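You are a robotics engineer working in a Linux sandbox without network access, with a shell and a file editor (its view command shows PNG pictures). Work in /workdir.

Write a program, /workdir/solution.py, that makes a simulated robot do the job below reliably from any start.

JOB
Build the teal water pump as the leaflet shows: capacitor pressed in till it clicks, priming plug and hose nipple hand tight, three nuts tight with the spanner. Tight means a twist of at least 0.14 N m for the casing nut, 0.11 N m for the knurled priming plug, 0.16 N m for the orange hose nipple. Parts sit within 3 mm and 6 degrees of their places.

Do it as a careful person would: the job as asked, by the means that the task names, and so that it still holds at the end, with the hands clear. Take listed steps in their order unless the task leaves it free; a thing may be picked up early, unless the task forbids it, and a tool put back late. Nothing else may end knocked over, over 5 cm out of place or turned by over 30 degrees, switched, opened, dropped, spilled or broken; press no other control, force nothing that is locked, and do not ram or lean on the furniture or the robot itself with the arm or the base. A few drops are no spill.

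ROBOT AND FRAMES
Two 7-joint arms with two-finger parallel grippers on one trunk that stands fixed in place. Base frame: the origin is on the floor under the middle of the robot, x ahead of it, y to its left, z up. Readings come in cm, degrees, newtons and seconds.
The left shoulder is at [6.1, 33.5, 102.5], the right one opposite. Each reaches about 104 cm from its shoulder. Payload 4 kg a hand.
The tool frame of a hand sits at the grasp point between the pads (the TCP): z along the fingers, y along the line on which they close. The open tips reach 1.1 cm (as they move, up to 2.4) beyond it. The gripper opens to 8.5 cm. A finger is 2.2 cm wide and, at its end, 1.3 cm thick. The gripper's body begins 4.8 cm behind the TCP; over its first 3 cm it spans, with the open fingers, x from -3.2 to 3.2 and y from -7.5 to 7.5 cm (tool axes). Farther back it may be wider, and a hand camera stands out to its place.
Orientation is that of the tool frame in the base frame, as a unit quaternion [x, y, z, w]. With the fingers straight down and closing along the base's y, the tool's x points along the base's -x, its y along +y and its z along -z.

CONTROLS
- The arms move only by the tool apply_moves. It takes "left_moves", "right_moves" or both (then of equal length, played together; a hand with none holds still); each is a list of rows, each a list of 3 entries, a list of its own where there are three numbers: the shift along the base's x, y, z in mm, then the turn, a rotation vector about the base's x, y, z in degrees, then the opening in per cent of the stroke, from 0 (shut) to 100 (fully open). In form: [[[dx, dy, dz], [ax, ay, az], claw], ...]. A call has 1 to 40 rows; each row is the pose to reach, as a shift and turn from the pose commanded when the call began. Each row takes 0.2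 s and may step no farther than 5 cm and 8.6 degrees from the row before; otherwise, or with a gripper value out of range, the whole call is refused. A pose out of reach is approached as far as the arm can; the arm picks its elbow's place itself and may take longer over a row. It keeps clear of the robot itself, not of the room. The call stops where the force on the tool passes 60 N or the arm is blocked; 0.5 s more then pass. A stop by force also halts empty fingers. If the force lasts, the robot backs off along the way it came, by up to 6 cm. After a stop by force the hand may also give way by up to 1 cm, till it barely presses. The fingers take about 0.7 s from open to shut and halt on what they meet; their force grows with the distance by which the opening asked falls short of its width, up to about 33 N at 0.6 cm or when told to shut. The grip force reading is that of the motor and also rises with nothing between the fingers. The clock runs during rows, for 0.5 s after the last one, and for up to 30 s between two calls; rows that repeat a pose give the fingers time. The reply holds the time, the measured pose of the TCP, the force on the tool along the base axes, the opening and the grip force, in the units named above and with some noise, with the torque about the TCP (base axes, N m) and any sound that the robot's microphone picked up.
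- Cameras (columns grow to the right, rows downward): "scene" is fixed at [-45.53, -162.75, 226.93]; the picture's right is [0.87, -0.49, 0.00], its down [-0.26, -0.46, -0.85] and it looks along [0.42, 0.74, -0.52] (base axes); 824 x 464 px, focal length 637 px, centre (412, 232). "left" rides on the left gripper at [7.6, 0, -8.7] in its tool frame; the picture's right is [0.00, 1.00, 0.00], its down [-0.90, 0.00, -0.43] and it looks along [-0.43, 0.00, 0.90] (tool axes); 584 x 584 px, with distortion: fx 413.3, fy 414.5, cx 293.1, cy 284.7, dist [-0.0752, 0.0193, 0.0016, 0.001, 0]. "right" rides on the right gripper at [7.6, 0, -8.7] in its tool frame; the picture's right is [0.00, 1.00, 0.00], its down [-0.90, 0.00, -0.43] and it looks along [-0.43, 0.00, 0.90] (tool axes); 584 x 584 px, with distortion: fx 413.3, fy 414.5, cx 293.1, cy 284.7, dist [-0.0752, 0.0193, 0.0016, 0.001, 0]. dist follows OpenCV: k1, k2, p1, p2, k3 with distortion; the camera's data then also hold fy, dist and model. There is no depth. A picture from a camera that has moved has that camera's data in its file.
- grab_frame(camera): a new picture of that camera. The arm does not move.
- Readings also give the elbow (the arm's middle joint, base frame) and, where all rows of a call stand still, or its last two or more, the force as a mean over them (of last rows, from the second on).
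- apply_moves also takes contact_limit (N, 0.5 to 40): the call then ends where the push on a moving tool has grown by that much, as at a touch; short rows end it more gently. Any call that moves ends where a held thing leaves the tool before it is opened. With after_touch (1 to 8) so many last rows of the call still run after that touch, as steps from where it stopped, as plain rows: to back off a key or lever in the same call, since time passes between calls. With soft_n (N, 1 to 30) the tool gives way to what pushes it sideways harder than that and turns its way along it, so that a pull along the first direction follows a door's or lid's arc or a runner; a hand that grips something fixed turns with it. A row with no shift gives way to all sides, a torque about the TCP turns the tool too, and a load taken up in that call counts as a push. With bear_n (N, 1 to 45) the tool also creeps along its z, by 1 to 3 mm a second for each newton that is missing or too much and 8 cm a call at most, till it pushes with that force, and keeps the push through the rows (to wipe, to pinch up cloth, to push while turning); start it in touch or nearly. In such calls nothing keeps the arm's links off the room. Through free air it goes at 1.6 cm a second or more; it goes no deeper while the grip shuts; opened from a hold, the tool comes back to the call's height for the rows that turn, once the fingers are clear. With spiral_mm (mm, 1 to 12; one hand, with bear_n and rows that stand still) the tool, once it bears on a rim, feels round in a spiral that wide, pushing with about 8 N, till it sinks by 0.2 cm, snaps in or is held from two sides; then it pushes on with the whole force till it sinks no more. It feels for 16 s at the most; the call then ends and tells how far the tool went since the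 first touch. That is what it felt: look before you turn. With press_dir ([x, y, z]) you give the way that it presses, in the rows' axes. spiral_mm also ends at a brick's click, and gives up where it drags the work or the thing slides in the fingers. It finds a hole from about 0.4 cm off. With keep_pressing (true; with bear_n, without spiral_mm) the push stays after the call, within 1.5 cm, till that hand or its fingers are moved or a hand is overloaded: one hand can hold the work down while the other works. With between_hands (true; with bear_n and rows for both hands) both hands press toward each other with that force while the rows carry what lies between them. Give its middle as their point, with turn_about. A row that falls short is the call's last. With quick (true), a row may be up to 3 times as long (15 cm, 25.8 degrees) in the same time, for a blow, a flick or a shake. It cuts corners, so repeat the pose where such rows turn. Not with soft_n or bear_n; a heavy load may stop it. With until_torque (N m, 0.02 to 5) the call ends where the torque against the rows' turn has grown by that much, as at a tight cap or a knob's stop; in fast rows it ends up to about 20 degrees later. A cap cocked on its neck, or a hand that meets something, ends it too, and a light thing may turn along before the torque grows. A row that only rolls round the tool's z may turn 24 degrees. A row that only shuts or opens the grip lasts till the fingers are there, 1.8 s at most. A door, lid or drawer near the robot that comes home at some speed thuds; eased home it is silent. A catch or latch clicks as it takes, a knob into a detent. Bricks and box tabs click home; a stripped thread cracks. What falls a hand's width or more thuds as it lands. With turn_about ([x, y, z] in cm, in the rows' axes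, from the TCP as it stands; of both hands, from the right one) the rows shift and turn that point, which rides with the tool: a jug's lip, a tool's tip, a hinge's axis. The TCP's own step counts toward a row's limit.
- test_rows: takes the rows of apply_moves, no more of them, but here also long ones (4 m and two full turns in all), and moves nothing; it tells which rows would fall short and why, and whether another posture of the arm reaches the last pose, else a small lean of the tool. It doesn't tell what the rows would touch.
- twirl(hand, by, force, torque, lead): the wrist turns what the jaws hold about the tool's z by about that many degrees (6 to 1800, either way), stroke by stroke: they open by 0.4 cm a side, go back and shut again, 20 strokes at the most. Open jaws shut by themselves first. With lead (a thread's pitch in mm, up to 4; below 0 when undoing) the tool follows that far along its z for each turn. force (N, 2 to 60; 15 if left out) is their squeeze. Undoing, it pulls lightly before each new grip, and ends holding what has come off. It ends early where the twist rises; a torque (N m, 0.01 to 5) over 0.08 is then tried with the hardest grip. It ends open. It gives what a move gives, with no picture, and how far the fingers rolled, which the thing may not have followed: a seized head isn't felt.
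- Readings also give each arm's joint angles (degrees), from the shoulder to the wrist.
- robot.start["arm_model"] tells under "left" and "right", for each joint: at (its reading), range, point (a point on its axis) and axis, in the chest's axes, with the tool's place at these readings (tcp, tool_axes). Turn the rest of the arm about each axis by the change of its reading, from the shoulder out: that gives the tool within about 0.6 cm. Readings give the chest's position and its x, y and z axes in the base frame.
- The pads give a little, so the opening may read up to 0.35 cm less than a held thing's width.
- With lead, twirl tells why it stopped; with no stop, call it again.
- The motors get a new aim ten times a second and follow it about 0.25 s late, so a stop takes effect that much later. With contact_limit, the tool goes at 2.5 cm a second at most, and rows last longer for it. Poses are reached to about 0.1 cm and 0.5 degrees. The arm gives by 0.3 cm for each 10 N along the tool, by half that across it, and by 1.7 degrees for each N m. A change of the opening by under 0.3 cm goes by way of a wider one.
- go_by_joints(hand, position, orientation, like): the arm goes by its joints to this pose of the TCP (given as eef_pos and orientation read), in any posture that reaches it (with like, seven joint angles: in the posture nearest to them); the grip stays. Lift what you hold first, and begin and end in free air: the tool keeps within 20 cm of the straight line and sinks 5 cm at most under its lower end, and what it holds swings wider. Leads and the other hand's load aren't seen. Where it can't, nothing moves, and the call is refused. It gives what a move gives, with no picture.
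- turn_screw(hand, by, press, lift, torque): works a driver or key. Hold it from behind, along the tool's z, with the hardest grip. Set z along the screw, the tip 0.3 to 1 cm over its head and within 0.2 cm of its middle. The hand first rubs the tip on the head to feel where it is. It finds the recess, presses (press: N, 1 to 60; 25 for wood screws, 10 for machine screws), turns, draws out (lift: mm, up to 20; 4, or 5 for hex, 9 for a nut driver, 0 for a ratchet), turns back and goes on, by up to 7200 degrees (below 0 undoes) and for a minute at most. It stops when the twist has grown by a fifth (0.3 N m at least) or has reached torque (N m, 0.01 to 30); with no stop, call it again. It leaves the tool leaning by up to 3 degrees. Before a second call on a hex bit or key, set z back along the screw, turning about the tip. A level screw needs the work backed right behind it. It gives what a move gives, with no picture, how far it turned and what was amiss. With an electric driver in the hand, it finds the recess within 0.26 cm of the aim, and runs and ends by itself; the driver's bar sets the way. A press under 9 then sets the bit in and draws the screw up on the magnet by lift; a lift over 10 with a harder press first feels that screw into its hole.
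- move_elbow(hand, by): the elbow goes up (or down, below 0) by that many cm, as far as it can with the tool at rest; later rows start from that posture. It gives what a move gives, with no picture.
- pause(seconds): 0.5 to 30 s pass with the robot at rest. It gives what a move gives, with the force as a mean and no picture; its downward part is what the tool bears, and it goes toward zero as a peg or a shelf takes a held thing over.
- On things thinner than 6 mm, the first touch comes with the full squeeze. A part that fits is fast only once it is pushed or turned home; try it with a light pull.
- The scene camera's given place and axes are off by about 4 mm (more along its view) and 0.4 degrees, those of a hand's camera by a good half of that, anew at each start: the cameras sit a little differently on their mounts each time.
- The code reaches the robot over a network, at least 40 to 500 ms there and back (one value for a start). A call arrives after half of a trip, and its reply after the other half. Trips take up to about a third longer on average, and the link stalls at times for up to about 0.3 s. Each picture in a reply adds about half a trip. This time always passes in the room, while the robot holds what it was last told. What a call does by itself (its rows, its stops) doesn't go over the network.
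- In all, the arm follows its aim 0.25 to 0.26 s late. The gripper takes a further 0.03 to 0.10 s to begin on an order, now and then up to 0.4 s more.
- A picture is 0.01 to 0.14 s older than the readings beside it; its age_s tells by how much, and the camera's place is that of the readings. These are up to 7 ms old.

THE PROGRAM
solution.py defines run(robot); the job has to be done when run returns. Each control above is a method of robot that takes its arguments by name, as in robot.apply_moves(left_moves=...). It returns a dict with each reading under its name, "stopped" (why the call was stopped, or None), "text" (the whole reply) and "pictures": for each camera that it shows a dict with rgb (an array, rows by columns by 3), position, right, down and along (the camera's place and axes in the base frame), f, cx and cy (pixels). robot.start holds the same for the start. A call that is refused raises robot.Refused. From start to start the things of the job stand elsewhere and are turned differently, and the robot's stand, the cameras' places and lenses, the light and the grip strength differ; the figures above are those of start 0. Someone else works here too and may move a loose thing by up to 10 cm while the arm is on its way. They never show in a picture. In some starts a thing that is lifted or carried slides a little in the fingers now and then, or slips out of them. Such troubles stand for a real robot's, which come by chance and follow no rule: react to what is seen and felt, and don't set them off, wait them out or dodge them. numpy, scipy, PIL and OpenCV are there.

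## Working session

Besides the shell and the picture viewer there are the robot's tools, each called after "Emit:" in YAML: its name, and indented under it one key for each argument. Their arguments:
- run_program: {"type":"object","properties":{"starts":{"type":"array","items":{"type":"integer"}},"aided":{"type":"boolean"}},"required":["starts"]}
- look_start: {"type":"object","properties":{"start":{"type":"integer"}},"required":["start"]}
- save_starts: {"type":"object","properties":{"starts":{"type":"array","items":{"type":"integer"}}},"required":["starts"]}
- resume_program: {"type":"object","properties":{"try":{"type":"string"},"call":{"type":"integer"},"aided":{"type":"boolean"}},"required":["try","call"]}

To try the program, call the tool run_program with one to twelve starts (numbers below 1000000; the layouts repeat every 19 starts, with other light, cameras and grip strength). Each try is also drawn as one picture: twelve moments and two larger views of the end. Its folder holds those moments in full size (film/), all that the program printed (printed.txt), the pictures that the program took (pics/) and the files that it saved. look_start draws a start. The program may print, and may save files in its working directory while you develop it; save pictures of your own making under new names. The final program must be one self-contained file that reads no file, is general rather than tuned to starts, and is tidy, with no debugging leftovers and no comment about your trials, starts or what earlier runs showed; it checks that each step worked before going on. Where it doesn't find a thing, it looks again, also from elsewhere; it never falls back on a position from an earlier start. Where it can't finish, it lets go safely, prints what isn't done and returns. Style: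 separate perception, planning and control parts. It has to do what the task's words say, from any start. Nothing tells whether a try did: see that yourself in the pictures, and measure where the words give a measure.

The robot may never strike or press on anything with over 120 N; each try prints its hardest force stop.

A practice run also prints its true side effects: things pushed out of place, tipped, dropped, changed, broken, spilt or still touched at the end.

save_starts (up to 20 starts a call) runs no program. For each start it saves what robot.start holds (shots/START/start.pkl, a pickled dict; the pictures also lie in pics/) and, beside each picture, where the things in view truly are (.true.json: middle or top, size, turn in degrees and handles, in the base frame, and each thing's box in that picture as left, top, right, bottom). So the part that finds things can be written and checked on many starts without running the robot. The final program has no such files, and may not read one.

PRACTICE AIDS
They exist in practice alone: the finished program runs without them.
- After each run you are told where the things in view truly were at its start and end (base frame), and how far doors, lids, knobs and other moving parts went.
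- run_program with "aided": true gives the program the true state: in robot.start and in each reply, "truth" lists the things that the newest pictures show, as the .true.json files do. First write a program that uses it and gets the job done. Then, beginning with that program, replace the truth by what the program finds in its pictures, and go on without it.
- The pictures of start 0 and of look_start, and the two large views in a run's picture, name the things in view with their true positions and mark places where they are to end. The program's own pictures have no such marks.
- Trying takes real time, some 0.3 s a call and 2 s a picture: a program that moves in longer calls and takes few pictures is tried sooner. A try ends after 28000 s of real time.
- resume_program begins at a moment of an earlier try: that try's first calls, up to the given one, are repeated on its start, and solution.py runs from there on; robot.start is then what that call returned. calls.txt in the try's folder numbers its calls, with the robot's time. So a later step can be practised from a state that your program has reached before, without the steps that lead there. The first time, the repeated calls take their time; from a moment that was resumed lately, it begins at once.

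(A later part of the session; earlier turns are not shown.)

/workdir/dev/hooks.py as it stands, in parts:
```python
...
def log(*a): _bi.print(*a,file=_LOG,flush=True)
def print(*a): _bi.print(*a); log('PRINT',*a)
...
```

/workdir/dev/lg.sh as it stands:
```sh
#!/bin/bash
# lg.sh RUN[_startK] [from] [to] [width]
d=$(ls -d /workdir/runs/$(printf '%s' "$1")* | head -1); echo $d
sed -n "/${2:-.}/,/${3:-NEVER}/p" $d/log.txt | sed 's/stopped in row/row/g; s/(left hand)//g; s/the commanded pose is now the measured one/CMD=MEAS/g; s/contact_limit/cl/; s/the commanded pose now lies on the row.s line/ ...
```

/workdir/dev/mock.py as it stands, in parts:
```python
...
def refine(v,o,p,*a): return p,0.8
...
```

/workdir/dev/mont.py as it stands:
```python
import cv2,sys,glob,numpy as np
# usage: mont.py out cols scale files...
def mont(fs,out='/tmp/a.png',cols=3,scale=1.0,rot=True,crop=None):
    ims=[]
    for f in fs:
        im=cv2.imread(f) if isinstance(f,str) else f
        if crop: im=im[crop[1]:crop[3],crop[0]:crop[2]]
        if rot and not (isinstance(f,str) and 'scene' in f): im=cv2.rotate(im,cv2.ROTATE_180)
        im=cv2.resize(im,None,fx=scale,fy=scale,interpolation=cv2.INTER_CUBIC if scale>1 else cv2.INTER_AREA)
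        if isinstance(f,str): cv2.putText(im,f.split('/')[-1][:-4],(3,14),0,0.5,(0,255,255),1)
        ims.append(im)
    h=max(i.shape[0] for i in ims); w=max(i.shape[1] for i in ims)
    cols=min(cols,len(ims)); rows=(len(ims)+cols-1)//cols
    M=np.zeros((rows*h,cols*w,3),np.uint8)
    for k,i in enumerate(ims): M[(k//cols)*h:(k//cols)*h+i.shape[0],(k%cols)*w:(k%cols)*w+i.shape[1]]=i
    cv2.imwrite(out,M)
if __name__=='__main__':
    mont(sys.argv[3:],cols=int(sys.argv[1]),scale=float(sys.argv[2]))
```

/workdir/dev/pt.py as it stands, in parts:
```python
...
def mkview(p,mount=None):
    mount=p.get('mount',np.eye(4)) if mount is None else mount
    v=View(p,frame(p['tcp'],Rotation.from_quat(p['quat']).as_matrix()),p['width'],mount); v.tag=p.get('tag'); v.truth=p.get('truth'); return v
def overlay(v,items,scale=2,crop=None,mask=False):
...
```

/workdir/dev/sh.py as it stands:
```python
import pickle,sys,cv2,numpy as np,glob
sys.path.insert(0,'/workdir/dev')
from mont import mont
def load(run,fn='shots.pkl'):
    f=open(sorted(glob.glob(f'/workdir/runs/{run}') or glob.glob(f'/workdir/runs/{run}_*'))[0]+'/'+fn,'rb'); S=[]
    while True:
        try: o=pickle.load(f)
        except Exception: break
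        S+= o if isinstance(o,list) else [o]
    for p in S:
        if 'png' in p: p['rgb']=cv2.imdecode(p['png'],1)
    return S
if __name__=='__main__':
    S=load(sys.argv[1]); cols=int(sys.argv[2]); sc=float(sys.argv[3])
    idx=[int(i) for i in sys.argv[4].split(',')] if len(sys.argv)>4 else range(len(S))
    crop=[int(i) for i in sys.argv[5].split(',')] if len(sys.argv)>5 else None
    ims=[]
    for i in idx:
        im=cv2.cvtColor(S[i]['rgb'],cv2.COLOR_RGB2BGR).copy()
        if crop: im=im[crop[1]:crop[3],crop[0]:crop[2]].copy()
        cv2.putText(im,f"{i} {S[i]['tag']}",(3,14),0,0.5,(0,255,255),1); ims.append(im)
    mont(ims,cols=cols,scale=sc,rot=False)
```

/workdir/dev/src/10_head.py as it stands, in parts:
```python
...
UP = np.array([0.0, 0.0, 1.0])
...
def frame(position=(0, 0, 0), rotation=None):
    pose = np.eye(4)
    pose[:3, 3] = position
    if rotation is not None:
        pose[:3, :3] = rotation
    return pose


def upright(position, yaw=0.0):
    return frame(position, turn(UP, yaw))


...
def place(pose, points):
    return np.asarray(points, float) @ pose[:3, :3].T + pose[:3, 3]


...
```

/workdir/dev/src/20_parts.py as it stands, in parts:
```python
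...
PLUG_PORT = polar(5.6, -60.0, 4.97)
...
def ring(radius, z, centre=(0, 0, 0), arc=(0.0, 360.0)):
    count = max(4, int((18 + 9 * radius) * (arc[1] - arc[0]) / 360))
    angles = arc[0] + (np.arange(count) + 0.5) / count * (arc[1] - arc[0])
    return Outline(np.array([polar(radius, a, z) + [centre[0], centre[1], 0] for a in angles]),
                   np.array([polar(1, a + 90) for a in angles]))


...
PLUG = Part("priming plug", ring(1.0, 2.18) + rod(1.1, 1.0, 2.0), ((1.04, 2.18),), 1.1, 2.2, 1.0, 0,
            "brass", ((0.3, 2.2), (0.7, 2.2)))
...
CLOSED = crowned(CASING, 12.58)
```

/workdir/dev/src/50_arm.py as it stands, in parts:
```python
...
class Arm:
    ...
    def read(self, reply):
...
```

```bash
cd /workdir; cat runs/027_start6/printed.txt | cut -c1-300 | tail -30; python3 - <<'E'
import json,glob
f=sorted(glob.glob('/workdir/start0/pics/*.json')); print(f)
f=sorted(glob.glob('/workdir/shots/*/pics/*scene*true.json')); print(len(f))
d=json.load(open(f[0])); d=d['things'] if isinstance(d,dict) else d
for t in d: print({k:v for k,v in t.items() if k!='box'})
E
```

```text
running down nut 2: it slipped out of the fingers
running down nut 2: the arm met something on its way
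running down nut 2: the nut is not to be found
running down nut 2: the nut is not to be found
running down nut 2: the nut is not to be found
running down nut 2: the nut is not to be found
running down nut 2: the nut is not to be found
Not done: running down nut 2; running down nut 3; tightening the nuts; putting the spanner back; screwing in the priming plug; screwing in the hose nipple
rss 385 real 1256 calls 595 t 1217.2 cpu 108
['/workdir/start0/pics/000_left.json', '/workdir/start0/pics/000_right.json', '/workdir/start0/pics/000_scene.json']
19
{'name': 'teal pump housing', 'centre': [74.6, 29.9, 81.4], 'size': [11.6, 16.0, 14.9], 'yaw': -90.0, 'tilt': 0, 'foot_top_z': [74.0, 88.9]}
{'name': 'pump rotor', 'centre': [80.2, 56.5, 82.3], 'size': [4.4, 4.4, 13.4], 'yaw': -95.0, 'tilt': 0, 'foot_top_z': [75.6, 89.0]}
{'name': 'pump bearing', 'centre': [57.4, 43.0, 75.5], 'size': [3.2, 3.2, 1.0], 'yaw': -96.0, 'tilt': 0, 'foot_top_z': [75.0, 76.0]}
{'name': 'end shield', 'centre': [74.0, 43.7, 75.3], 'size': [11.8, 11.4, 2.6], 'yaw': -87.0, 'tilt': 0, 'foot_top_z': [74.0, 76.6]}
{'name': 'red gasket', 'centre': [58.3, 52.1, 76.1], 'size': [9.0, 9.0, 0.2], 'yaw': -96.0, 'tilt': 0, 'foot_top_z': [76.0, 76.2]}
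{'name': 'shaft seal', 'centre': [56.8, 37.0, 75.7], 'size': [2.4, 2.4, 1.4], 'yaw': -96.0, 'tilt': 0, 'foot_top_z': [75.0, 76.4]}
{'name': 'brass impeller', 'centre': [56.1, 30.0, 75.7], 'size': [5.8, 5.8, 1.5], 'yaw': -96.0, 'tilt': 0, 'foot_top_z': [75.0, 76.5]}
{'name': 'teal pump casing', 'centre': [80.5, 14.8, 77.1], 'size': [13.3, 11.2, 6.2], 'yaw': -101.0, 'tilt': 0, 'foot_top_z': [74.0, 80.2]}
{'name': 'pump capacitor', 'centre': [68.5, 6.2, 78.7], 'size': [3.0, 3.0, 5.8], 'yaw': -90.0, 'tilt': 0, 'foot_top_z': [75.8, 81.6]}
{'name': 'casing nut', 'centre': [60.9, 19.8, 75.5], 'size': [1.3, 1.5, 0.6], 'yaw': -82.0, 'tilt': 0, 'foot_top_z': [75.2, 75.8]}
{'name': 'casing nut', 'centre': [61.5, 15.3, 75.5], 'size': [1.3, 1.5, 0.6], 'yaw': -82.0, 'tilt': 0, 'foot_top_z': [75.2, 75.8]}
{'name': 'casing nut', 'centre': [62.1, 10.8, 75.5], 'size': [1.3, 1.5, 0.6], 'yaw': -82.0, 'tilt': 0, 'foot_top_z': [75.2, 75.8]}
{'name': 'knurled priming plug', 'centre': [68.5, 19.9, 76.1], 'size': [2.2, 2.2, 2.2], 'yaw': -90.0, 'tilt': 0, 'foot_top_z': [75.0, 77.2]}
{'name': 'orange hose nipple', 'centre': [68.5, 13.5, 77.2], 'size': [3.3, 3.3, 4.7], 'yaw': -90.0, 'tilt': 0, 'foot_top_z': [74.9, 79.6]}
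{'name': 'pump parts board', 'centre': [57.3, 42.2, 75.0], 'size': [30.0, 9.6, 2.0], 'yaw': -96.0, 'tilt': 0, 'foot_top_z': [74.0, 76.0]}
{'name': 'spanner', 'centre': [55.3, 9.4, 75.8], 'size': [17.4, 3.0, 0.9], 'yaw': -92.0, 'tilt': 2, 'foot_top_z': [75.3, 76.3], 'handles': [[55.3, 9.3, 75.8]]}
```

```bash
cd /workdir; python3 dev/sh.py 027_start6 2 1.0 62,64 ; cp /tmp/a.png /tmp/b.png; python3 - <<'E'
import json,glob
f=sorted(glob.glob('/workdir/shots/*/pics/*scene*true.json'))
d=json.load(open(f[0])); d=d['things'] if isinstance(d,dict) else d
for t in d[15:]: print({k:v for k,v in t.items() if k!='box'})
f=sorted(glob.glob('/workdir/shots/0/pics/*true.json'));print(f)
for x in f:
  d=json.load(open(x)); d=d['things'] if isinstance(d,dict) else d
  print([t['name'] for t in d])
E
```

```text
{'name': 'spanner', 'centre': [55.3, 9.4, 75.8], 'size': [17.4, 3.0, 0.9], 'yaw': -92.0, 'tilt': 2, 'foot_top_z': [75.3, 76.3], 'handles': [[55.3, 9.3, 75.8]]}
['/workdir/shots/0/pics/000_left.true.json', '/workdir/shots/0/pics/000_right.true.json', '/workdir/shots/0/pics/000_scene.true.json']
['teal pump housing', 'pump rotor', 'pump bearing', 'end shield', 'red gasket', 'shaft seal', 'brass impeller', 'teal pump casing', 'pump capacitor', 'casing nut', 'casing nut', 'casing nut', 'knurled priming plug', 'orange hose nipple', 'pump parts board', 'spanner']
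['teal pump housing', 'pump rotor', 'pump bearing', 'end shield', 'red gasket', 'shaft seal', 'brass impeller', 'teal pump casing', 'pump capacitor', 'casing nut', 'casing nut', 'casing nut', 'knurled priming plug', 'orange hose nipple', 'pump parts board', 'spanner']
['teal pump housing', 'pump rotor', 'pump bearing', 'end shield', 'red gasket', 'shaft seal', 'brass impeller', 'teal pump casing', 'pump capacitor', 'casing nut', 'casing nut', 'casing nut', 'knurled priming plug', 'orange hose nipple', 'pump parts board', 'spanner']
```

View /tmp/a.png

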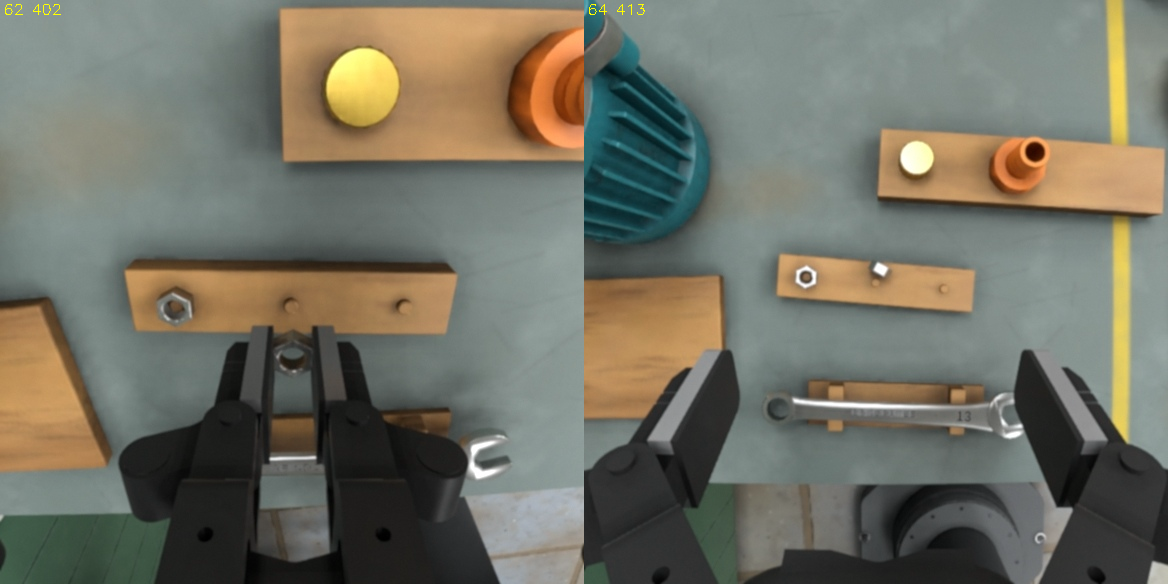

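```bash
cd /workdir; for s in 024_start2 025_start10 025_start2; do echo "== $s"; grep -B5 "PRINT.*slipped" runs/$s/log.txt | sed 's/stopped in row/row/g; s/(left hand)//g; s/contact_limit/cl/' | cut -c1-200; done; echo; dev/lg.sh 027_start1 "STEP 9" "#356" 210 | tail -32 | cut -c1-200
```

```text
== 024_start2
#150 go_by   t268.6 -> [64.17,29.96,97.19] y0.3 l14.9 F[0.3,-0.5,-2.3] T[0.0,0.03,-0.01] w4.19 g39.4 e30 
#152 picture 23 T shield [65.9,30.0,94.4] y-89.0 t15
    sight_pump refine (73.76,30.04,74.04) y0.4 l0.0 d[-0.02  0.02  0.  ] dy-0.1 s0.38
    check_hold in_hand end shield (65.20,29.94,92.90) y0.6 l15.0 change p[ 0.01 -0.06  0.01] r[ 0.1 -0.1  0. ] s0.59
#153 apply [4] [96.8,1.3,-15.1] r15.1 c0  t272.6 -> [73.6,30.18,95.93] y0.3 l0.2 F[-1.1,0.3,0.0] T[0.01,-0.02,0.0] w0.0 g32.2 e31 row 4 : the held thing left the tool; the commanded pose is now the me
PRINT fitting the end shield: it slipped out of the fingers
== 025_start10
#244 apply [6] [0.6,0.3,-27.0] r0.0 c47 {'cl': 6} t434.1 -> [56.04,41.55,79.57] y0.1 l0.0 F[-0.1,0.1,0.8] T[0.01,0.04,-0.02] w3.99 g0.0 e34 
#245 apply [8] [0.0,0.0,-19.0] r0.0 c47 {'cl': 5} t436.5 -> [55.97,41.51,77.73] y0.1 l0.0 F[-0.3,0.6,-0.4] T[0.0,-0.04,0.01] w3.99 g0.0 e34 
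#246 apply [4] [0.0,0.0,0.0] r0.0 c47  t437.9 -> [55.96,41.51,77.73] y0.1 l0.0 F[0.3,-0.6,0.5] T[0.05,-0.02,0.02] w3.99 g0.1 e34 
#247 apply [2] [0.0,0.0,0.0] r0.0 c0  t439.3 -> [55.96,41.51,77.73] y0.1 l0.0 F[-0.1,0.5,0.3] T[-0.01,-0.03,0.01] w2.36 g44.1 e34 
#248 apply [3] [0.0,0.0,30.0] r0.0 c0  t440.5 -> [55.92,41.5,80.68] y0.2 l0.0 F[-0.6,0.8,-1.2] T[-0.04,-0.01,-0.01] w1.56 g1.6 e34 
PRINT fitting the shaft seal: it slipped out of the fingers
== 025_start2
    find_pump detect pump (70.52,36.47,74.07) y-57.8 l0.0 s0.41 | (64.82,36.26,74.07) y2.6 l0.0 s0.08
    find_pump refine (70.52,36.47,74.07) y-57.8 l0.0 d[0. 0. 0.] dy0.0 s0.41
PRINT running down nut 2: the pump was not where it had been
PRINT Not done: running down nut 2; running down nut 3; tightening nut 1; tightening nut 2; tightening nut 3; tightening nut 1 again; tightening nut 2 again; tightening nut 3 again; putting the spanne
#468 go_by   t913.0 -> [63.88,14.07,99.23] y0.1 l6.8 F[0.2,-3.2,-1.7] T[0.29,0.01,0.01] w0.0 g28.4 e23 heard: thud | stopped : the held thing left the tool; the commanded pose is now the measured one
PRINT setting down what is held: it slipped out of the fingers

STEP 9 running down nut 1 call 332 t761.9 real 712 cpu 67
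    fetch choose_grasp (np.float64(-3.4893978635380165), 0.0)
#333 go_by   t768.1 -> [62.5,15.09,96.97] y-3.8 l0.2 F[0.6,-1.0,-0.1] T[0.01,0.01,0.01] w8.47 g0.1 e23 
#334 apply [31] [0.0,0.0,-150.8] r0.0 c100 {'cl': 12} t775.3 -> [62.48,15.09,81.8] y-3.8 l0.3 F[-0.4,0.0,-0.5] T[0.0,-0.03,0.02] w8.47 g0.0 e21 
#335 apply [2] [0.0,0.0,0.0] r0.0 c27  t777.3 -> [62.52,15.07,81.89] y-3.4 l0.2 F[0.2,-0.7,0.9]M[-0.02,0.03,0.11] T[0.0,-0.02,-0.03] w2.24 g0.1 e21 
#337 picture 57 
    spot detect nut (62.47,15.08,75.27) y-2.5 l0.0 s0.74 | (61.83,14.17,75.27) y-26.7 l0.0 s0.07
#338 apply [6] [-0.0,-0.2,-27.0] r1.0 c27 {'cl': 6} t781.9 -> [62.48,15.08,79.17] y-2.4 l0.2 F[-0.1,0.1,0.5] T[0.04,0.01,0.0] w2.24 g0.1 e21 
#339 apply [6] [0.0,0.0,-13.5] r0.0 c27 {'cl': 5} t784.1 -> [62.5,15.13,77.83] y-2.4 l0.2 F[0.8,0.9,0.3] T[-0.03,-0.06,0.0] w2.24 g0.0 e21 
#340 apply [4] [0.0,0.0,0.0] r0.0 c27  t786.0 -> [62.5,15.12,77.87] y-2.4 l0.2 F[0.2,-0.2,-0.1]M[-0.13,0.24,-0.17] T[0.02,0.0,0.0] w2.24 g0.1 e21 
#341 apply [2] [0.0,0.0,0.0] r0.0 c0  t787.6 -> [62.5,15.12,77.87] y-2.4 l0.2 F[0.3,-0.3,-0.2]M[-0.18,0.01,0.04] T[0.02,-0.01,0.0] w1.33 g34.6 e21 
#342 apply [3] [0.0,0.0,30.0] r0.0 c0  t789.3 -> [62.53,15.05,80.91] y-2.4 l0.2 F[0.0,0.4,-0.9] T[-0.01,0.01,0.03] w1.33 g34.3 e21 
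#344 picture 58 T nut [62.4,15.1,78.5] y-93.0 t1
    check_hold in_hand nut (62.45,15.03,78.29) y-2.3 l1.0 change p[-0.04  0.02  0.01] r[-0.4 -0.9  0.1] s0.48
#345 apply [6] [0.5,-0.2,161.3] r0.2 c0  t794.9 -> [62.57,14.9,96.89] y-2.4 l0.2 F[0.4,-0.3,-0.1] T[0.01,0.02,-0.03] w1.28 g34.5 e23 
#346 go_by   t797.9 -> [59.03,36.29,103.68] y0.2 l25.2 F[0.6,0.3,0.1] T[0.02,-0.03,0.03] w1.28 g34.8 e32 
#348 picture 59 T nut [60.0,36.2,101.3] y-90.0 t25
    find_pump detect pump (70.17,36.38,74.07) y55.5 l0.0 s0.49 | (66.61,31.93,74.07) y-22.4 l0.0 s0.05
    find_pump refine (70.17,36.38,74.07) y-64.5 l0.0 d[-0. -0.  0.] dy-0.0 s0.57
#349 go_by   t805.4 -> [72.71,31.21,96.94] y-64.4 l0.7 F[0.8,0.4,-0.1] T[0.01,0.0,-0.02] w1.28 g34.7 e32 
#350 apply [6] [0.0,0.0,-29.1] r0.0 c0 {'cl': 12} t807.6 -> [72.62,31.16,93.99] y-64.4 l0.7 F[-0.4,0.3,-0.5] T[-0.01,0.01,-0.01] w1.28 g34.7 e31 
#352 picture 60 T nut [72.6,31.3,91.4] y-155.0 t1
    check_hold in_hand nut (72.69,31.17,91.43) y-64.2 l0.9 change p[0.13 0.08 0.04] r[-0.1  1.2  0.2] s0.57
    sight_stud refine (72.59,31.23,88.95) y-64.4 l0.0 d[ 0.01 -0.09  0.  ] dy0.0 s0.52
#353 apply [2] [-1.4,0.4,-15.4] r1.2 c0  t811.6 -> [72.49,31.22,92.49] y-64.6 l0.4 F[0.0,-0.3,0.2] T[-0.01,0.02,0.02] w1.28 g35.3 e31 
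#354 apply [4] [0.0,0.0,-7.5] r0.0 c0  t813.4 -> [72.48,31.23,91.73] y-64.6 l0.4 F[0.7,0.2,0.3]M[-0.12,-0.35,0.18] T[-0.03,0.03,0.01] w1.28 g35.2 e31 
    foot_height 15.11
    foot_height 15.11
#355 apply [18] [-0.0,-0.0,-13.8] r0.0 c0 {'cl': 5} t815.9 -> [72.54,31.13,91.19] y-64.6 l0.3 F[-1.0,-1.6,-0.6] T[-0.05,-0.03,0.01] w1.28 g34.5 e31 row 7 : the force on the tool changed by as much as 
    foot_height 14.57
    foot_height 14.57
#356 apply [11] [-0.0,-0.0,-8.4] r0.0 c0 {'cl': 10} t819.2 -> [72.53,31.13,91.2] y-64.5 l0.5 F[0.6,-0.8,-0.8] T[0.0,0.02,0.04] w1.28 g35.2 e31 row 11 : the force on the tool changed by as much as was 
```

```bash
cd /workdir; grep -A22 "PRINT.*slipped" runs/027_start1/log.txt | sed 's/stopped in row/row/g; s/(left hand)//g; s/contact_limit/cl/' | cut -c1-190; echo; python3 - <<'E'
import glob,re
for f in sorted(glob.glob('/workdir/runs/027*/log.txt')):
    L=open(f).read().split('STEP ')
    out=[]
    for s in L[1:]:
        i=int(s.split()[0])
        if i in (9,10,11,14,15):
            out.append(f"{i}:"+','.join(dict.fromkeys(re.findall(r'foot_height (\S+)',s)))[:36])
    print(f.split('/')[3],' | '.join(out))
E
```

```text
PRINT running down nut 1: it slipped out of the fingers
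#358 apply [3] [0.0,0.0,40.0] r0.0 c0  t833.5 -> [72.61,30.53,91.97] y-64.5 l1.1 F[-1.0,-0.5,0.2] T[0.03,-0.04,-0.02] w0.01 g28.5 e31 row 2 : the held thing left the tool; the commanded pose
#359 apply [2] [0.0,0.0,49.8] r0.0 c0  t835.0 -> [72.54,30.55,96.81] y-64.5 l1.1 F[0.1,-0.4,-0.5] T[0.0,0.0,-0.04] w0.01 g28.7 e32 
#360 go_by   t838.3 -> [67.57,37.98,98.67] y-32.4 l25.6 F[1.1,0.3,-0.2] T[0.01,0.03,0.01] w0.01 g28.5 e35 
#361 apply [2] [0.0,0.0,0.0] r0.0 c100  t840.5 -> [67.58,37.97,98.64] y-32.5 l25.5 F[-0.6,-0.1,-1.0]M[0.04,0.11,0.18] T[0.02,0.0,-0.02] w8.5 g0.0 e35 
#363 picture 61 T housing [69.8,37.2,81.4] y-155.0 t0; rotor [70.4,35.9,83.7] y-148.0 t0; shield [70.8,35.0,86.1] y-155.0 t0; impeller [70.4,35.9,89.5] y-154.0 t0; casing [70.2,34.7,89.7] y-
    nut_on detect nut (72.92,30.73,88.16) y-2.2 l0.0 s0.71 | (72.08,31.34,88.02) y-10.2 l0.0 s0.15
#364 apply [2] [0.0,0.0,0.0] r0.0 c26  t844.9 -> [67.58,37.97,98.64] y-32.5 l25.5 F[0.3,0.0,0.5]M[0.17,0.01,-0.09] T[0.02,-0.02,0.0] w2.16 g0.0 e35 
#365 go_by   t848.6 -> [73.09,30.86,96.9] y-34.6 l0.2 F[1.2,0.6,0.6] T[0.02,0.04,0.0] w2.16 g0.1 e31 
#366 apply [9] [0.0,0.0,-41.9] r0.0 c26 {'cl': 12} t851.4 -> [73.07,30.88,92.95] y-34.6 l0.2 F[-1.1,0.3,4.2] T[0.08,-0.01,0.02] w2.16 g0.2 e31 
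#367 apply [9] [0.0,0.0,-25.0] r0.0 c26 {'cl': 6} t853.2 -> [73.1,30.87,92.93] y-34.6 l0.5 F[-0.2,-1.0,-0.2] T[-0.01,0.01,0.02] w2.16 g0.1 e30 row 4 : the force on the tool changed by as muc
PRINT running down nut 1: the fingers met something beside the nut
#368 apply [3] [0.0,0.0,40.0] r0.0 c26  t854.8 -> [73.04,30.86,96.86] y-34.4 l0.1 F[0.1,-0.4,-0.3] T[0.01,0.0,0.0] w2.16 g0.0 e31 
#369 go_by   t858.4 -> [67.52,37.94,98.67] y-32.2 l25.7 F[-0.6,-0.1,0.3] T[0.03,0.02,0.0] w2.16 g0.0 e35 
#370 apply [2] [0.0,0.0,0.0] r0.0 c100  t860.4 -> [67.53,37.93,98.65] y-32.2 l25.5 F[-0.3,0.1,-0.3]M[0.05,0.18,0.01] T[0.0,0.01,0.02] w8.47 g0.0 e35 
#372 picture 62 
    nut_on detect nut (72.93,30.74,88.14) y-2.4 l0.0 s0.69 | (72.14,31.24,87.60) y-9.8 l0.0 s0.15
#373 apply [2] [0.0,0.0,0.0] r0.0 c26  t864.9 -> [67.53,37.93,98.65] y-32.2 l25.5 F[0.6,0.1,0.4]M[-0.04,-0.03,-0.13] T[0.03,0.01,0.0] w2.2 g0.0 e35 
#374 go_by   t868.5 -> [73.06,30.84,96.89] y-34.6 l0.1 F[-1.0,-0.4,-0.1] T[-0.02,0.0,0.01] w2.2 g0.0 e31 
#375 apply [9] [0.0,0.0,-41.9] r0.0 c26 {'cl': 12} t871.4 -> [73.07,30.82,92.94] y-34.6 l0.1 F[-1.9,-0.4,3.6] T[0.1,0.04,0.03] w2.2 g0.0 e31 
#376 apply [9] [0.0,0.0,-25.0] r0.0 c26 {'cl': 6} t873.1 -> [73.09,30.81,92.94] y-34.6 l0.1 F[-0.1,-0.7,1.9] T[-0.01,0.01,-0.01] w2.2 g0.1 e31 row 4 : the force on the tool changed by as muc
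PRINT running down nut 1: the fingers met something beside the nut
#377 apply [3] [0.0,0.0,40.0] r0.0 c26  t874.7 -> [73.11,30.88,96.93] y-34.6 l0.0 F[0.7,0.4,0.2] T[0.0,0.0,-0.03] w2.2 g0.1 e31 

027_start0 9:15.11,14.45 | 10:15.04,14.33 | 11:15.14,14.39 | 14:17.85,17.27 | 15:18.94,18.50
027_start1 9:15.11,14.57,14.58
027_start11 9:15.12,14.46 | 10:15.18,14.41 | 11:15.14,14.48 | 14:17.74,17.20 | 15:19.02,18.54
027_start13 
027_start14 9:15.12,14.47 | 10:15.10,14.33 | 11:15.11,14.35 | 14:17.80,17.19 | 15:18.98,18.44
027_start3 
027_start4 
027_start6 9:15.11,14.41 | 10:
027_start7 9:15.11,14.44 | 10:15.16,14.38 | 11:15.10,14.28 | 14:17.76,17.14,17.84,17.04
027_start8 9:15.09,14.38 | 10:15.12,14.36 | 11:15.08,14.42 | 14:17.77,17.32 | 15:18.95,18.50
```

```bash
cd /workdir; dev/lg.sh 027_start7 "STEP 14" "met something" 400 | grep -vE "^#8(2[3-9]|3[0-4]) " | sed -E 's/ F\[[^]]*\]//; s/the force on the tool changed by as much as was asked/TOUCH/' | cut -c1-360 | head -60
```

```text
/workdir/runs/027_start7
STEP 14 screwing in the priming plug call 822 t1681.5 real 2287 cpu 95
    fetch choose_grasp (np.float64(0.0), 0.0)
    spot detect priming plug (67.25,18.75,75.11) y0.0 l0.0 s0.62
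#835 picture 107 T plug [67.3,18.7,79.1] y-80.0 t0; nipple [68.2,12.5,77.2] y-81.0 t0
    check_hold in_hand priming plug (67.28,18.57,78.05) y-0.0 l1.0 change p[-0.06 -0.09 -0.06] r[-0.5  0.9 -0. ] s0.65
#836 apply [6] [0.9,-1.0,163.4] r0.3 c0  t1711.1 -> [67.4,18.53,97.9] y-0.2 l0.2 T[-0.01,0.0,0.0] w2.14 g34.1 e25 
#837 go_by   t1714.3 -> [59.01,35.49,103.77] y-0.0 l25.4 T[0.04,-0.01,-0.01] w2.14 g33.6 e33 
#839 picture 108 T plug [60.1,35.5,101.5] y-81.0 t26
    find_pump detect pump (70.17,35.50,74.11) y52.6 l0.0 s0.44 | (66.61,31.11,74.11) y-8.0 l0.0 s0.07
    find_pump refine (70.17,35.50,74.11) y-67.4 l0.0 d[-0.  0.  0.] dy-0.1 s0.53
#840 go_by   t1719.2 -> [66.79,31.09,97.65] y-1.1 l0.8 T[-0.01,0.0,-0.02] w2.14 g34.0 e31 
#842 picture 109 T plug [66.8,31.1,95.2] y-81.0 t1
    check_hold in_hand priming plug (66.76,31.02,94.10) y-0.8 l0.6 change p[-0.03 -0.03 -0.04] r[-0.1 -0.5 -0. ] s0.54
#843 apply [1] [0.6,0.2,-14.6] r0.5 c0  t1721.8 -> [66.88,31.11,96.22] y-1.1 l0.7 T[-0.02,0.0,-0.01] w2.14 g33.9 e30 
#844 apply [4] [0.0,0.0,-7.5] r0.0 c0  t1723.3 -> [66.84,31.12,95.45] y-1.0 l0.7M[0.08,0.17,-0.57] T[0.0,0.0,-0.03] w2.14 g33.5 e30 
    foot_height 17.76
    foot_height 17.76
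#845 apply [14] [-0.0,-0.0,-10.6] r0.0 c0 {'cl': 5} t1725.9 -> [66.79,31.14,94.83] y-1.1 l0.4 T[-0.13,0.01,-0.04] w2.14 g34.1 e31 row 10 : TOUCH; CMD=LINE,as far along as the tool got
    foot_height 17.14
#846 twirl  {'by': 1440,'force': 15,'torque': 0.17,'lead': 1.7000000000000002} t1747.2 -> [67.1,30.94,95.04] y8.8 l0.9M[-0.08,-0.1,0.12] T[0.01,0.02,-0.02] w0.0 g28.0 e30 heard: thud | fingers rolled: 170.0 | strokes: 2 | stopped: the grip shut on nothing
#847 twirl  {'by': 1440,'force': 15,'torque': 0.17,'lead': 1.7000000000000002} t1749.3 -> [67.1,30.94,95.04] y8.8 l0.9M[-0.04,0.03,0.09] T[-0.01,0.0,0.01] w0.0 g27.6 e30 fingers rolled: 0.0 | strokes: 0 | stopped: the jaws are shut,and hold nothing
#848 twirl  {'by': 1440,'force': 15,'torque': 0.17,'lead': 1.7000000000000002} t1751.5 -> [67.1,30.94,95.04] y8.8 l0.9M[-0.02,0.13,0.02] T[-0.03,-0.01,0.05] w0.0 g27.3 e30 fingers rolled: 0.0 | strokes: 0 | stopped: the jaws are shut,and hold nothing
#849 twirl  {'by': 1440,'force': 15,'torque': 0.17,'lead': 1.7000000000000002} t1753.7 -> [67.1,30.94,95.04] y8.8 l0.9M[-0.11,0.14,0.08] T[0.0,0.03,-0.02] w0.0 g27.3 e30 fingers rolled: 0.0 | strokes: 0 | stopped: the jaws are shut,and hold nothing
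#850 twirl  {'by': 1440,'force': 15,'torque': 0.17,'lead': 1.7000000000000002} t1755.9 -> [67.1,30.94,95.04] y8.8 l0.9M[-0.09,0.02,0.12] T[-0.02,0.01,0.01] w0.0 g27.3 e30 fingers rolled: 0.0 | strokes: 0 | stopped: the jaws are shut,and hold nothing
PRINT screwing in the priming plug: it doesn't get tight
#851 apply [2] [0.0,0.0,29.2] r0.0 c0  t1757.0 -> [67.05,30.92,98.09] y8.8 l0.9 T[-0.01,0.01,0.01] w0.0 g28.0 e30 
#852 apply [2] [0.0,0.0,0.0] r0.0 c100  t1758.9 -> [67.05,30.9,98.05] y8.8 l0.9M[0.01,0.03,0.08] T[-0.01,-0.03,-0.04] w8.53 g0.1 e30 
#853 go_by   t1762.2 -> [63.61,31.02,97.97] y0.1 l25.5 T[0.03,-0.02,-0.03] w8.53 g0.1 e31 
#854 apply [14] [0.0,0.0,-69.7] r0.0 c100 {'cl': 12} t1765.7 -> [63.6,31.04,90.89] y0.2 l25.4 T[-0.01,-0.01,-0.01] w8.53 g0.0 e31 
#856 picture 110 T housing [69.5,36.9,81.4] y-157.0 t0; rotor [70.1,35.5,83.7] y-150.0 t0; casing [69.9,34.3,89.7] y-158.0 t0; capacitor [67.2,42.5,81.3] y-148.0 t0; nut [72.3,30.4,87.9] y157.0 t0; nut [64.6,36.2,87.9] y-123.0 t0; plug [55.7,14.8,75.1] y-143.0 t180; spanner [54.0,11.2,75.8] y-81.0 t2
    find_in detect priming plug (68.11,20.35,74.11) y0.0 l0.0 s0.26 | (77.48,41.85,74.11) y0.0 l0.0 s0.22
    find_in detect priming plug (67.99,20.72,75.11) y0.0 l0.0 s0.25 | (65.89,20.36,75.11) y0.0 l0.0 s0.22
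#857 apply [3] [0.3,-0.4,69.7] r0.2 c100  t1769.1 -> [63.49,31.11,97.93] y0.2 l25.5 T[-0.02,0.02,0.03] w8.53 g0.0 e31 
#858 go_by   t1771.2 -> [51.02,42.04,99.0] y0.0 l25.1 T[-0.03,-0.01,-0.02] w8.53 g0.1 e34 
#860 picture 111 T gasket [70.1,35.6,86.5] y-156.0 t0; rest [53.8,11.3,74.8] y-78.0 t0
#861 go_by   t1774.8 -> [67.07,43.95,99.0] y0.0 l25.0 T[-0.03,0.01,-0.03] w8.53 g0.1 e36 
#863 picture 112 
#864 go_by   t1779.7 -> [65.11,13.98,98.99] y-0.0 l25.1 T[-0.01,-0.02,0.0] w8.53 g0.2 e23 
#866 picture 113 
#867 go_by   t1783.2 -> [49.05,13.96,97.96] y-0.1 l25.0 T[0.02,0.0,0.03] w8.53 g0.0 e28 
#868 apply [6] [0.0,0.0,-29.5] r0.0 c100 {'cl': 12} t1785.1 -> [48.98,13.94,94.96] y-0.2 l25.0 T[-0.02,-0.02,0.01] w8.53 g0.1 e26 
#870 picture 114 
    find_in detect priming plug (55.65,14.68,74.11) y0.0 l0.0 s0.57 | (68.18,20.13,74.11) y0.0 l0.0 s0.18
    find_in detect priming plug (55.52,14.64,75.11) y0.0 l0.0 s0.52 | (61.24,7.47,75.11) y0.0 l0.0 s0.13
    fetch choose_grasp (np.float64(5.0), 0.0)
#871 apply [1] [-0.6,-0.5,29.5] r0.2 c100  t1790.0 -> [48.9,13.88,98.07] y-0.2 l25.0 T[0.0,-0.01,0.0] w8.53 g0.1 e27 
#872 go_by   t1792.8 -> [55.72,14.71,97.89] y4.9 l0.3 T[0.03,0.0,-0.03] w8.53 g0.0 e24 
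#873 apply [32] [0.0,0.0,-157.3] r0.0 c100 {'cl': 12} t1799.9 -> [55.62,14.72,82.12] y5.0 l0.3 T[0.02,0.0,0.0] w8.53 g0.2 e21 
#874 apply [2] [0.0,0.0,0.0] r0.0 c45  t1801.4 -> [55.63,14.72,82.17] y5.0 l0.3M[-0.02,0.0,0.24] T[-0.03,-0.01,0.02] w3.84 g0.1 e21 
#876 picture 115 
    spot detect priming plug (56.15,14.72,74.11) y0.0 l0.0 s0.73
#877 apply [6] [5.0,0.3,-27.0] r0.0 c45 {'cl': 6} t1805.0 -> [56.13,14.65,79.5] y5.0 l0.3 T[-0.02,0.01,0.01] w3.84 g0.0 e21 
#878 apply [8] [0.0,0.0,-19.5] r0.0 c45 {'cl': 5} t1807.3 -> [56.2,14.75,77.62] y5.0 l0.2 T[0.03,0.0,0.0] w3.84 g0.2 e21 
#879 apply [4] [0.0,0.0,0.0] r0.0 c45  t1808.8 -> [56.2,14.75,77.63] y5.0 l0.3M[-0.08,-0.23,-0.04] T[0.01,0.0,0.02] w3.84 g0.1 e21 
#880 apply [4] [-0.3,-0.2,-0.3] r0.0 c45  t1810.2 -> [56.12,14.68,77.63] y5.0 l0.3M[0.05,-0.18,-0.03] T[0.01,0.01,0.0] w3.84 g0.0 e21 
#881 apply [2] [0.0,0.0,0.0] r0.0 c0  t1811.7 -> [56.11,14.67,77.63] y5.0 l0.3M[0.18,0.16,0.14] T[0.01,-0.01,-0.03] w2.08 g33.9 e21 
#882 apply [3] [0.0,0.0,30.0] r0.0 c0  t1813.0 -> [56.1,14.68,80.66] y5.0 l0.3 T[0.02,0.05,-0.06] w2.08 g34.1 e21 
#884 picture 116 T plug [55.7,14.7,78.1] y-143.0 t180
    check_hold in_hand priming plug (55.96,14.57,76.50) y5.0 l0.3 change p[-0.19 -0.15 -0.57] r[-0.2 -0.1 -0. ] s0.33
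```

```bash
cd /workdir; grep -h -B3 -A1 "twirl" runs/027_start{0,8,11,14}/log.txt | grep -E "^#" | grep -E "twirl|'cl': 5" | sed -E "s/\{'by[^}]*\}//; s/the force on the tool.*//; s/ e[0-9]+ / /; s/fingers rolled/rolled/" | cut -c1-250; grep "^#845" runs/027_start7/log.txt | cut -c1-150; grep -A12 "^#884" runs/027_start7/log.txt | grep -E "^#" | cut -c1-10 >/dev/null; dev/lg.sh 027_start7 "^#884" "met something" 300 | grep -E "twirl|picture|foot" | sed -E "s/\{'by[^}]*\}//" | cut -c1-250
```

```text
#1134 twirl   t2067.0 -> [66.66,31.98,94.56] y-171.7 l0.7 F[-0.6,-0.9,-1.2]M[0.03,-0.21,-0.22] T[-0.01,-0.02,0.04] w3.24 g0.0 rolled: 890.0 | strokes: 6
#1135 twirl   t2101.5 -> [66.65,31.99,94.51] y1.4 l1.0 F[0.3,0.0,-0.8]M[-0.05,0.07,0.04] T[0.02,-0.02,0.03] w3.22 g0.1 rolled: 181.0 | strokes: 4 | stopped: the twist at the wrist rose to the torque asked for
#1136 twirl   t2112.4 -> [66.64,31.99,94.53] y-1.5 l1.0 F[-0.1,0.4,-1.4]M[-0.08,-0.05,0.28] T[0.0,0.01,-0.01] w3.22 g0.1 rolled: 1.0 | strokes: 2 | stopped: the twist at the wrist rose to the torque asked for
#1168 twirl   t2233.1 -> [69.97,36.47,95.83] y-160.5 l1.5 F[0.4,-0.4,0.8]M[-0.23,0.27,0.07] T[-0.01,0.02,-0.02] w4.87 g0.2 rolled: 880.0 | strokes: 6
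#1169 twirl   t2269.2 -> [70.0,36.47,95.83] y8.0 l1.7 F[-0.5,0.0,-0.5]M[-0.17,0.14,-0.06] T[-0.03,0.0,0.01] w4.87 g0.1 rolled: 180.0 | strokes: 4 | stopped: the twist at the wrist rose to the torque asked for
#1170 twirl   t2280.9 -> [70.0,36.47,95.86] y6.2 l1.7 F[-0.4,-0.1,-0.1]M[0.05,0.0,-0.06] T[0.03,-0.01,-0.03] w4.82 g0.0 rolled: 1.0 | strokes: 2 | stopped: the twist at the wrist rose to the torque asked for
#939 twirl   t2042.1 -> [67.57,31.04,94.41] y-170.9 l0.2 F[-0.1,-0.4,-0.2]M[-0.26,-0.23,0.09] T[0.02,-0.01,0.03] w3.2 g0.0 rolled: 890.0 | strokes: 6
#940 twirl   t2076.7 -> [67.57,31.02,94.43] y-3.9 l0.2 F[-0.5,-0.2,-1.5]M[0.09,-0.02,-0.12] T[0.0,0.0,-0.01] w3.2 g0.2 rolled: 193.0 | strokes: 4 | stopped: the twist at the wrist rose to the torque asked for
#941 twirl   t2087.9 -> [67.58,31.03,94.44] y-8.5 l0.2 F[-0.2,0.1,0.4]M[0.15,0.04,0.03] T[0.01,0.04,0.01] w3.2 g0.2 rolled: 2.0 | strokes: 2 | stopped: the twist at the wrist rose to the torque asked for
#975 twirl   t2218.9 -> [70.6,35.83,95.62] y-160.9 l1.9 F[0.0,-0.8,0.8]M[-0.31,0.27,-0.32] T[0.02,-0.01,0.0] w4.83 g0.2 rolled: 880.0 | strokes: 6
#976 twirl   t2255.1 -> [70.57,35.79,95.54] y3.0 l1.8 F[0.5,-0.2,-0.1]M[-0.01,-0.15,-0.05] T[0.01,-0.02,0.0] w4.83 g0.1 rolled: 192.0 | strokes: 4 | stopped: the twist at the wrist rose to the torque asked for
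#977 twirl   t2267.2 -> [70.58,35.79,95.56] y0.0 l1.9 F[-0.2,0.5,-0.3]M[-0.03,0.0,-0.04] T[0.0,-0.01,0.01] w4.83 g0.0 rolled: 2.0 | strokes: 2 | stopped: the twist at the wrist rose to the torque asked for
#968 twirl   t1915.3 -> [67.16,31.18,94.45] y-172.7 l0.9 F[0.9,0.0,-0.1]M[0.14,0.13,-0.43] T[0.02,-0.02,0.0] w3.2 g0.1 rolled: 890.0 | strokes: 6
#969 twirl   t1949.5 -> [67.16,31.19,94.43] y-11.5 l0.8 F[0.0,-0.9,-0.8]M[-0.02,-0.4,-0.13] T[0.0,0.02,-0.01] w3.2 g0.1 rolled: 193.0 | strokes: 4 | stopped: the twist at the wrist rose to the torque asked for
#970 twirl   t1960.5 -> [67.16,31.19,94.44] y-14.9 l0.8 F[-0.7,0.1,0.6]M[-0.1,0.1,0.06] T[-0.02,-0.02,-0.03] w3.2 g0.1 rolled: 2.0 | strokes: 2 | stopped: the twist at the wrist rose to the torque asked for
#998 twirl   t2073.5 -> [70.36,35.73,95.7] y-160.7 l0.5 F[0.6,0.0,0.6]M[-0.22,-0.2,-0.67] T[-0.03,0.02,-0.01] w4.85 g0.1 rolled: 880.0 | strokes: 6
#999 twirl   t2110.0 -> [70.38,35.8,95.65] y5.5 l1.2 F[-0.1,-1.0,0.1]M[0.03,0.09,0.08] T[0.0,-0.02,0.0] w4.85 g0.0 rolled: 192.0 | strokes: 4 | stopped: the twist at the wrist rose to the torque asked for
#1000 twirl   t2121.9 -> [70.4,35.8,95.68] y1.8 l1.3 F[-1.0,-0.1,-0.1]M[-0.01,0.07,0.2] T[-0.01,0.02,-0.01] w4.85 g0.1 rolled: 1.0 | strokes: 2 | stopped: the twist at the wrist rose to the torque asked for
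#1152 twirl   t2233.3 -> [66.62,31.58,94.48] y-172.9 l0.9 F[-0.4,0.8,0.1]M[0.02,-0.24,0.06] T[0.01,0.01,0.01] w3.22 g0.1 rolled: 890.0 | strokes: 6
#1153 twirl   t2267.2 -> [66.63,31.57,94.47] y0.8 l0.8 F[-0.3,-1.1,-1.1]M[0.17,0.13,0.17] T[0.0,-0.01,-0.01] w3.22 g0.0 rolled: 181.0 | strokes: 4 | stopped: the twist at the wrist rose to the torque asked for
#1154 twirl   t2278.0 -> [66.62,31.55,94.49] y-4.4 l0.7 F[-0.1,-0.6,-0.9]M[0.08,-0.38,-0.08] T[-0.02,0.0,0.01] w3.22 g0.1 rolled: 2.0 | strokes: 2 | stopped: the twist at the wrist rose to the torque asked for
#1183 twirl   t2397.2 -> [70.18,36.02,95.91] y-160.8 l1.0 F[-0.2,-0.1,-0.6]M[-0.24,0.04,0.2] T[0.01,-0.04,0.03] w4.82 g0.0 rolled: 880.0 | strokes: 6
#1184 twirl   t2437.2 -> [70.15,35.98,95.88] y-92.3 l0.6 F[0.5,0.1,0.1]M[0.04,0.24,0.13] T[0.0,0.01,0.03] w4.82 g0.1 rolled: 322.0 | strokes: 4 | stopped: the twist at the wrist rose to the torque asked for
#1185 twirl   t2449.1 -> [70.15,36.0,95.91] y-94.6 l0.7 F[-1.0,-0.1,0.3]M[-0.01,0.14,0.11] T[0.01,0.03,0.03] w4.82 g0.0 rolled: 1.0 | strokes: 2 | stopped: the twist at the wrist rose to the torque asked for
#845 apply [14] [-0.0,-0.0,-10.6] r0.0 c0 {'contact_limit': 5} t1725.9 -> [66.79,31.14,94.83] y-1.1 l0.4 F[0.2,0.6,-3.4] T[-0.13,0.01,-0.04] w2.14 g34
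#884 picture 116 T plug [55.7,14.7,78.1] y-143.0 t180
#888 picture 117 T plug [59.8,35.5,102.3] y-145.0 t155
#892 picture 118 T plug [66.5,31.0,95.7] y-142.0 t180
    foot_height 17.84
    foot_height 17.84
    foot_height 17.04
#900 twirl   t1900.5 -> [66.78,31.08,95.08] y-175.6 l0.3 F[-0.5,0.4,0.0]M[0.09,-0.33,0.63] T[-0.02,0.02,-0.01] w3.16 g0.1 e40 fingers rolled: 900.0 | strokes: 6
#901 twirl   t1970.9 -> [66.76,31.38,95.23] y-176.0 l0.1 F[0.0,1.3,-0.2]M[0.19,0.1,-0.2] T[0.03,0.02,0.0] w3.2 g0.0 e40 fingers rolled: 900.0 | strokes: 6
#902 twirl   t2033.3 -> [66.74,31.49,94.99] y-175.8 l0.4 F[-0.7,0.3,-0.3]M[-0.15,0.09,-0.02] T[0.03,0.04,0.0] w3.0 g0.0 e40 fingers rolled: 720.0 | strokes: 5
#903 twirl   t2103.8 -> [66.58,31.46,95.02] y-176.2 l0.5 F[0.9,-0.2,-0.6]M[0.05,-0.37,0.1] T[-0.01,-0.02,0.02] w3.21 g0.0 e41 fingers rolled: 900.0 | strokes: 6
#904 twirl   t2174.0 -> [66.35,31.51,95.01] y-176.1 l0.5 F[-0.1,0.2,-0.4]M[0.03,0.02,0.09] T[0.01,0.0,0.02] w3.21 g0.0 e41 fingers rolled: 900.0 | strokes: 6
#910 picture 119 T plug [66.0,31.4,92.7] y-137.0 t180
```

```bash
cd /workdir; grep -B6 "twirl" runs/027_start0/log.txt | grep -c . ; for s in 0 8 11 14; do grep -B14 -m1 twirl runs/027_start$s/log.txt | grep -E "picture|'cl|contact_limit': 5" | cut -c1-150; done; python3 - <<'E'
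exec(open('/workdir/dev/pt.py').read())
S=load('027_start7'); v=mkview(S[109]); v0=mkview(S[108])
pump=upright((70.17,35.50,74.11),-67.4)
port=ring(0.525,4.95,PLUG_PORT)+ring(0.92,4.93,PLUG_PORT)
c=pump@frame(UP*12.58)
for vv in (v0,v):
    p,s=refine([vv],port,c,(0.3,0.3,0,0,0,0)); print(place(p,PLUG_PORT),place(c,PLUG_PORT),s)
p,s=refine([v0,v],port,c,(0.3,0.3,0.3,0,0,0)); print(place(p,PLUG_PORT),s)
mont([overlay(v,[(port,c),(PLUG.outline,upright((66.76,31.02,94.10),0))],3,600),overlay(v0,[(CLOSED.outline,pump)],2,600)],cols=2,scale=1,rot=False)
E
```

```text
19
#1127 picture 148 T plug [66.7,32.0,95.1] y-91.0 t0
#1133 apply [15] [-0.0,-0.0,-11.5] r0.0 c0 {'contact_limit': 5} t2006.9 -> [66.67,32.02,94.83] y-1.0 l0.6 F[0.0,-0.1,0.6] T[-0.01,0.0,0.01] w2.19 g33.
#931 picture 121 T plug [67.6,31.0,95.2] y-84.0 t1
#938 apply [14] [-0.0,-0.0,-10.7] r0.0 c0 {'contact_limit': 5} t1981.5 -> [67.49,31.03,94.77] y-0.9 l0.3 F[-0.2,0.1,0.3] T[0.03,0.02,0.02] w2.11 g37.7
#960 picture 129 T plug [67.2,31.2,95.2] y-89.0 t2
#967 apply [14] [-0.0,-0.0,-10.4] r0.0 c0 {'contact_limit': 5} t1854.6 -> [67.15,31.16,94.77] y-1.8 l0.4 F[0.0,0.9,-0.2] T[-0.02,0.05,-0.02] w2.12 g31
#1145 picture 155 T plug [60.1,35.8,101.5] y-101.0 t25
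#1148 picture 156 T plug [66.6,31.6,95.2] y-105.0 t1
#1151 apply [14] [-0.0,-0.0,-11.0] r0.0 c0 {'contact_limit': 5} t2173.8 -> [66.69,31.54,94.89] y-2.7 l0.4 F[-0.4,0.6,0.5] T[-0.05,0.02,0.01] w2.13 g42
[66.74470499 31.08876075 91.66      ] [66.7686953  31.05127813 91.66      ] 0.706216647781285
[66.80914648 31.10182519 91.66      ] [66.7686953  31.05127813 91.66      ] 0.5729188443706335
[66.76774435 31.08968643 91.59010443] 0.6197439144627099
```

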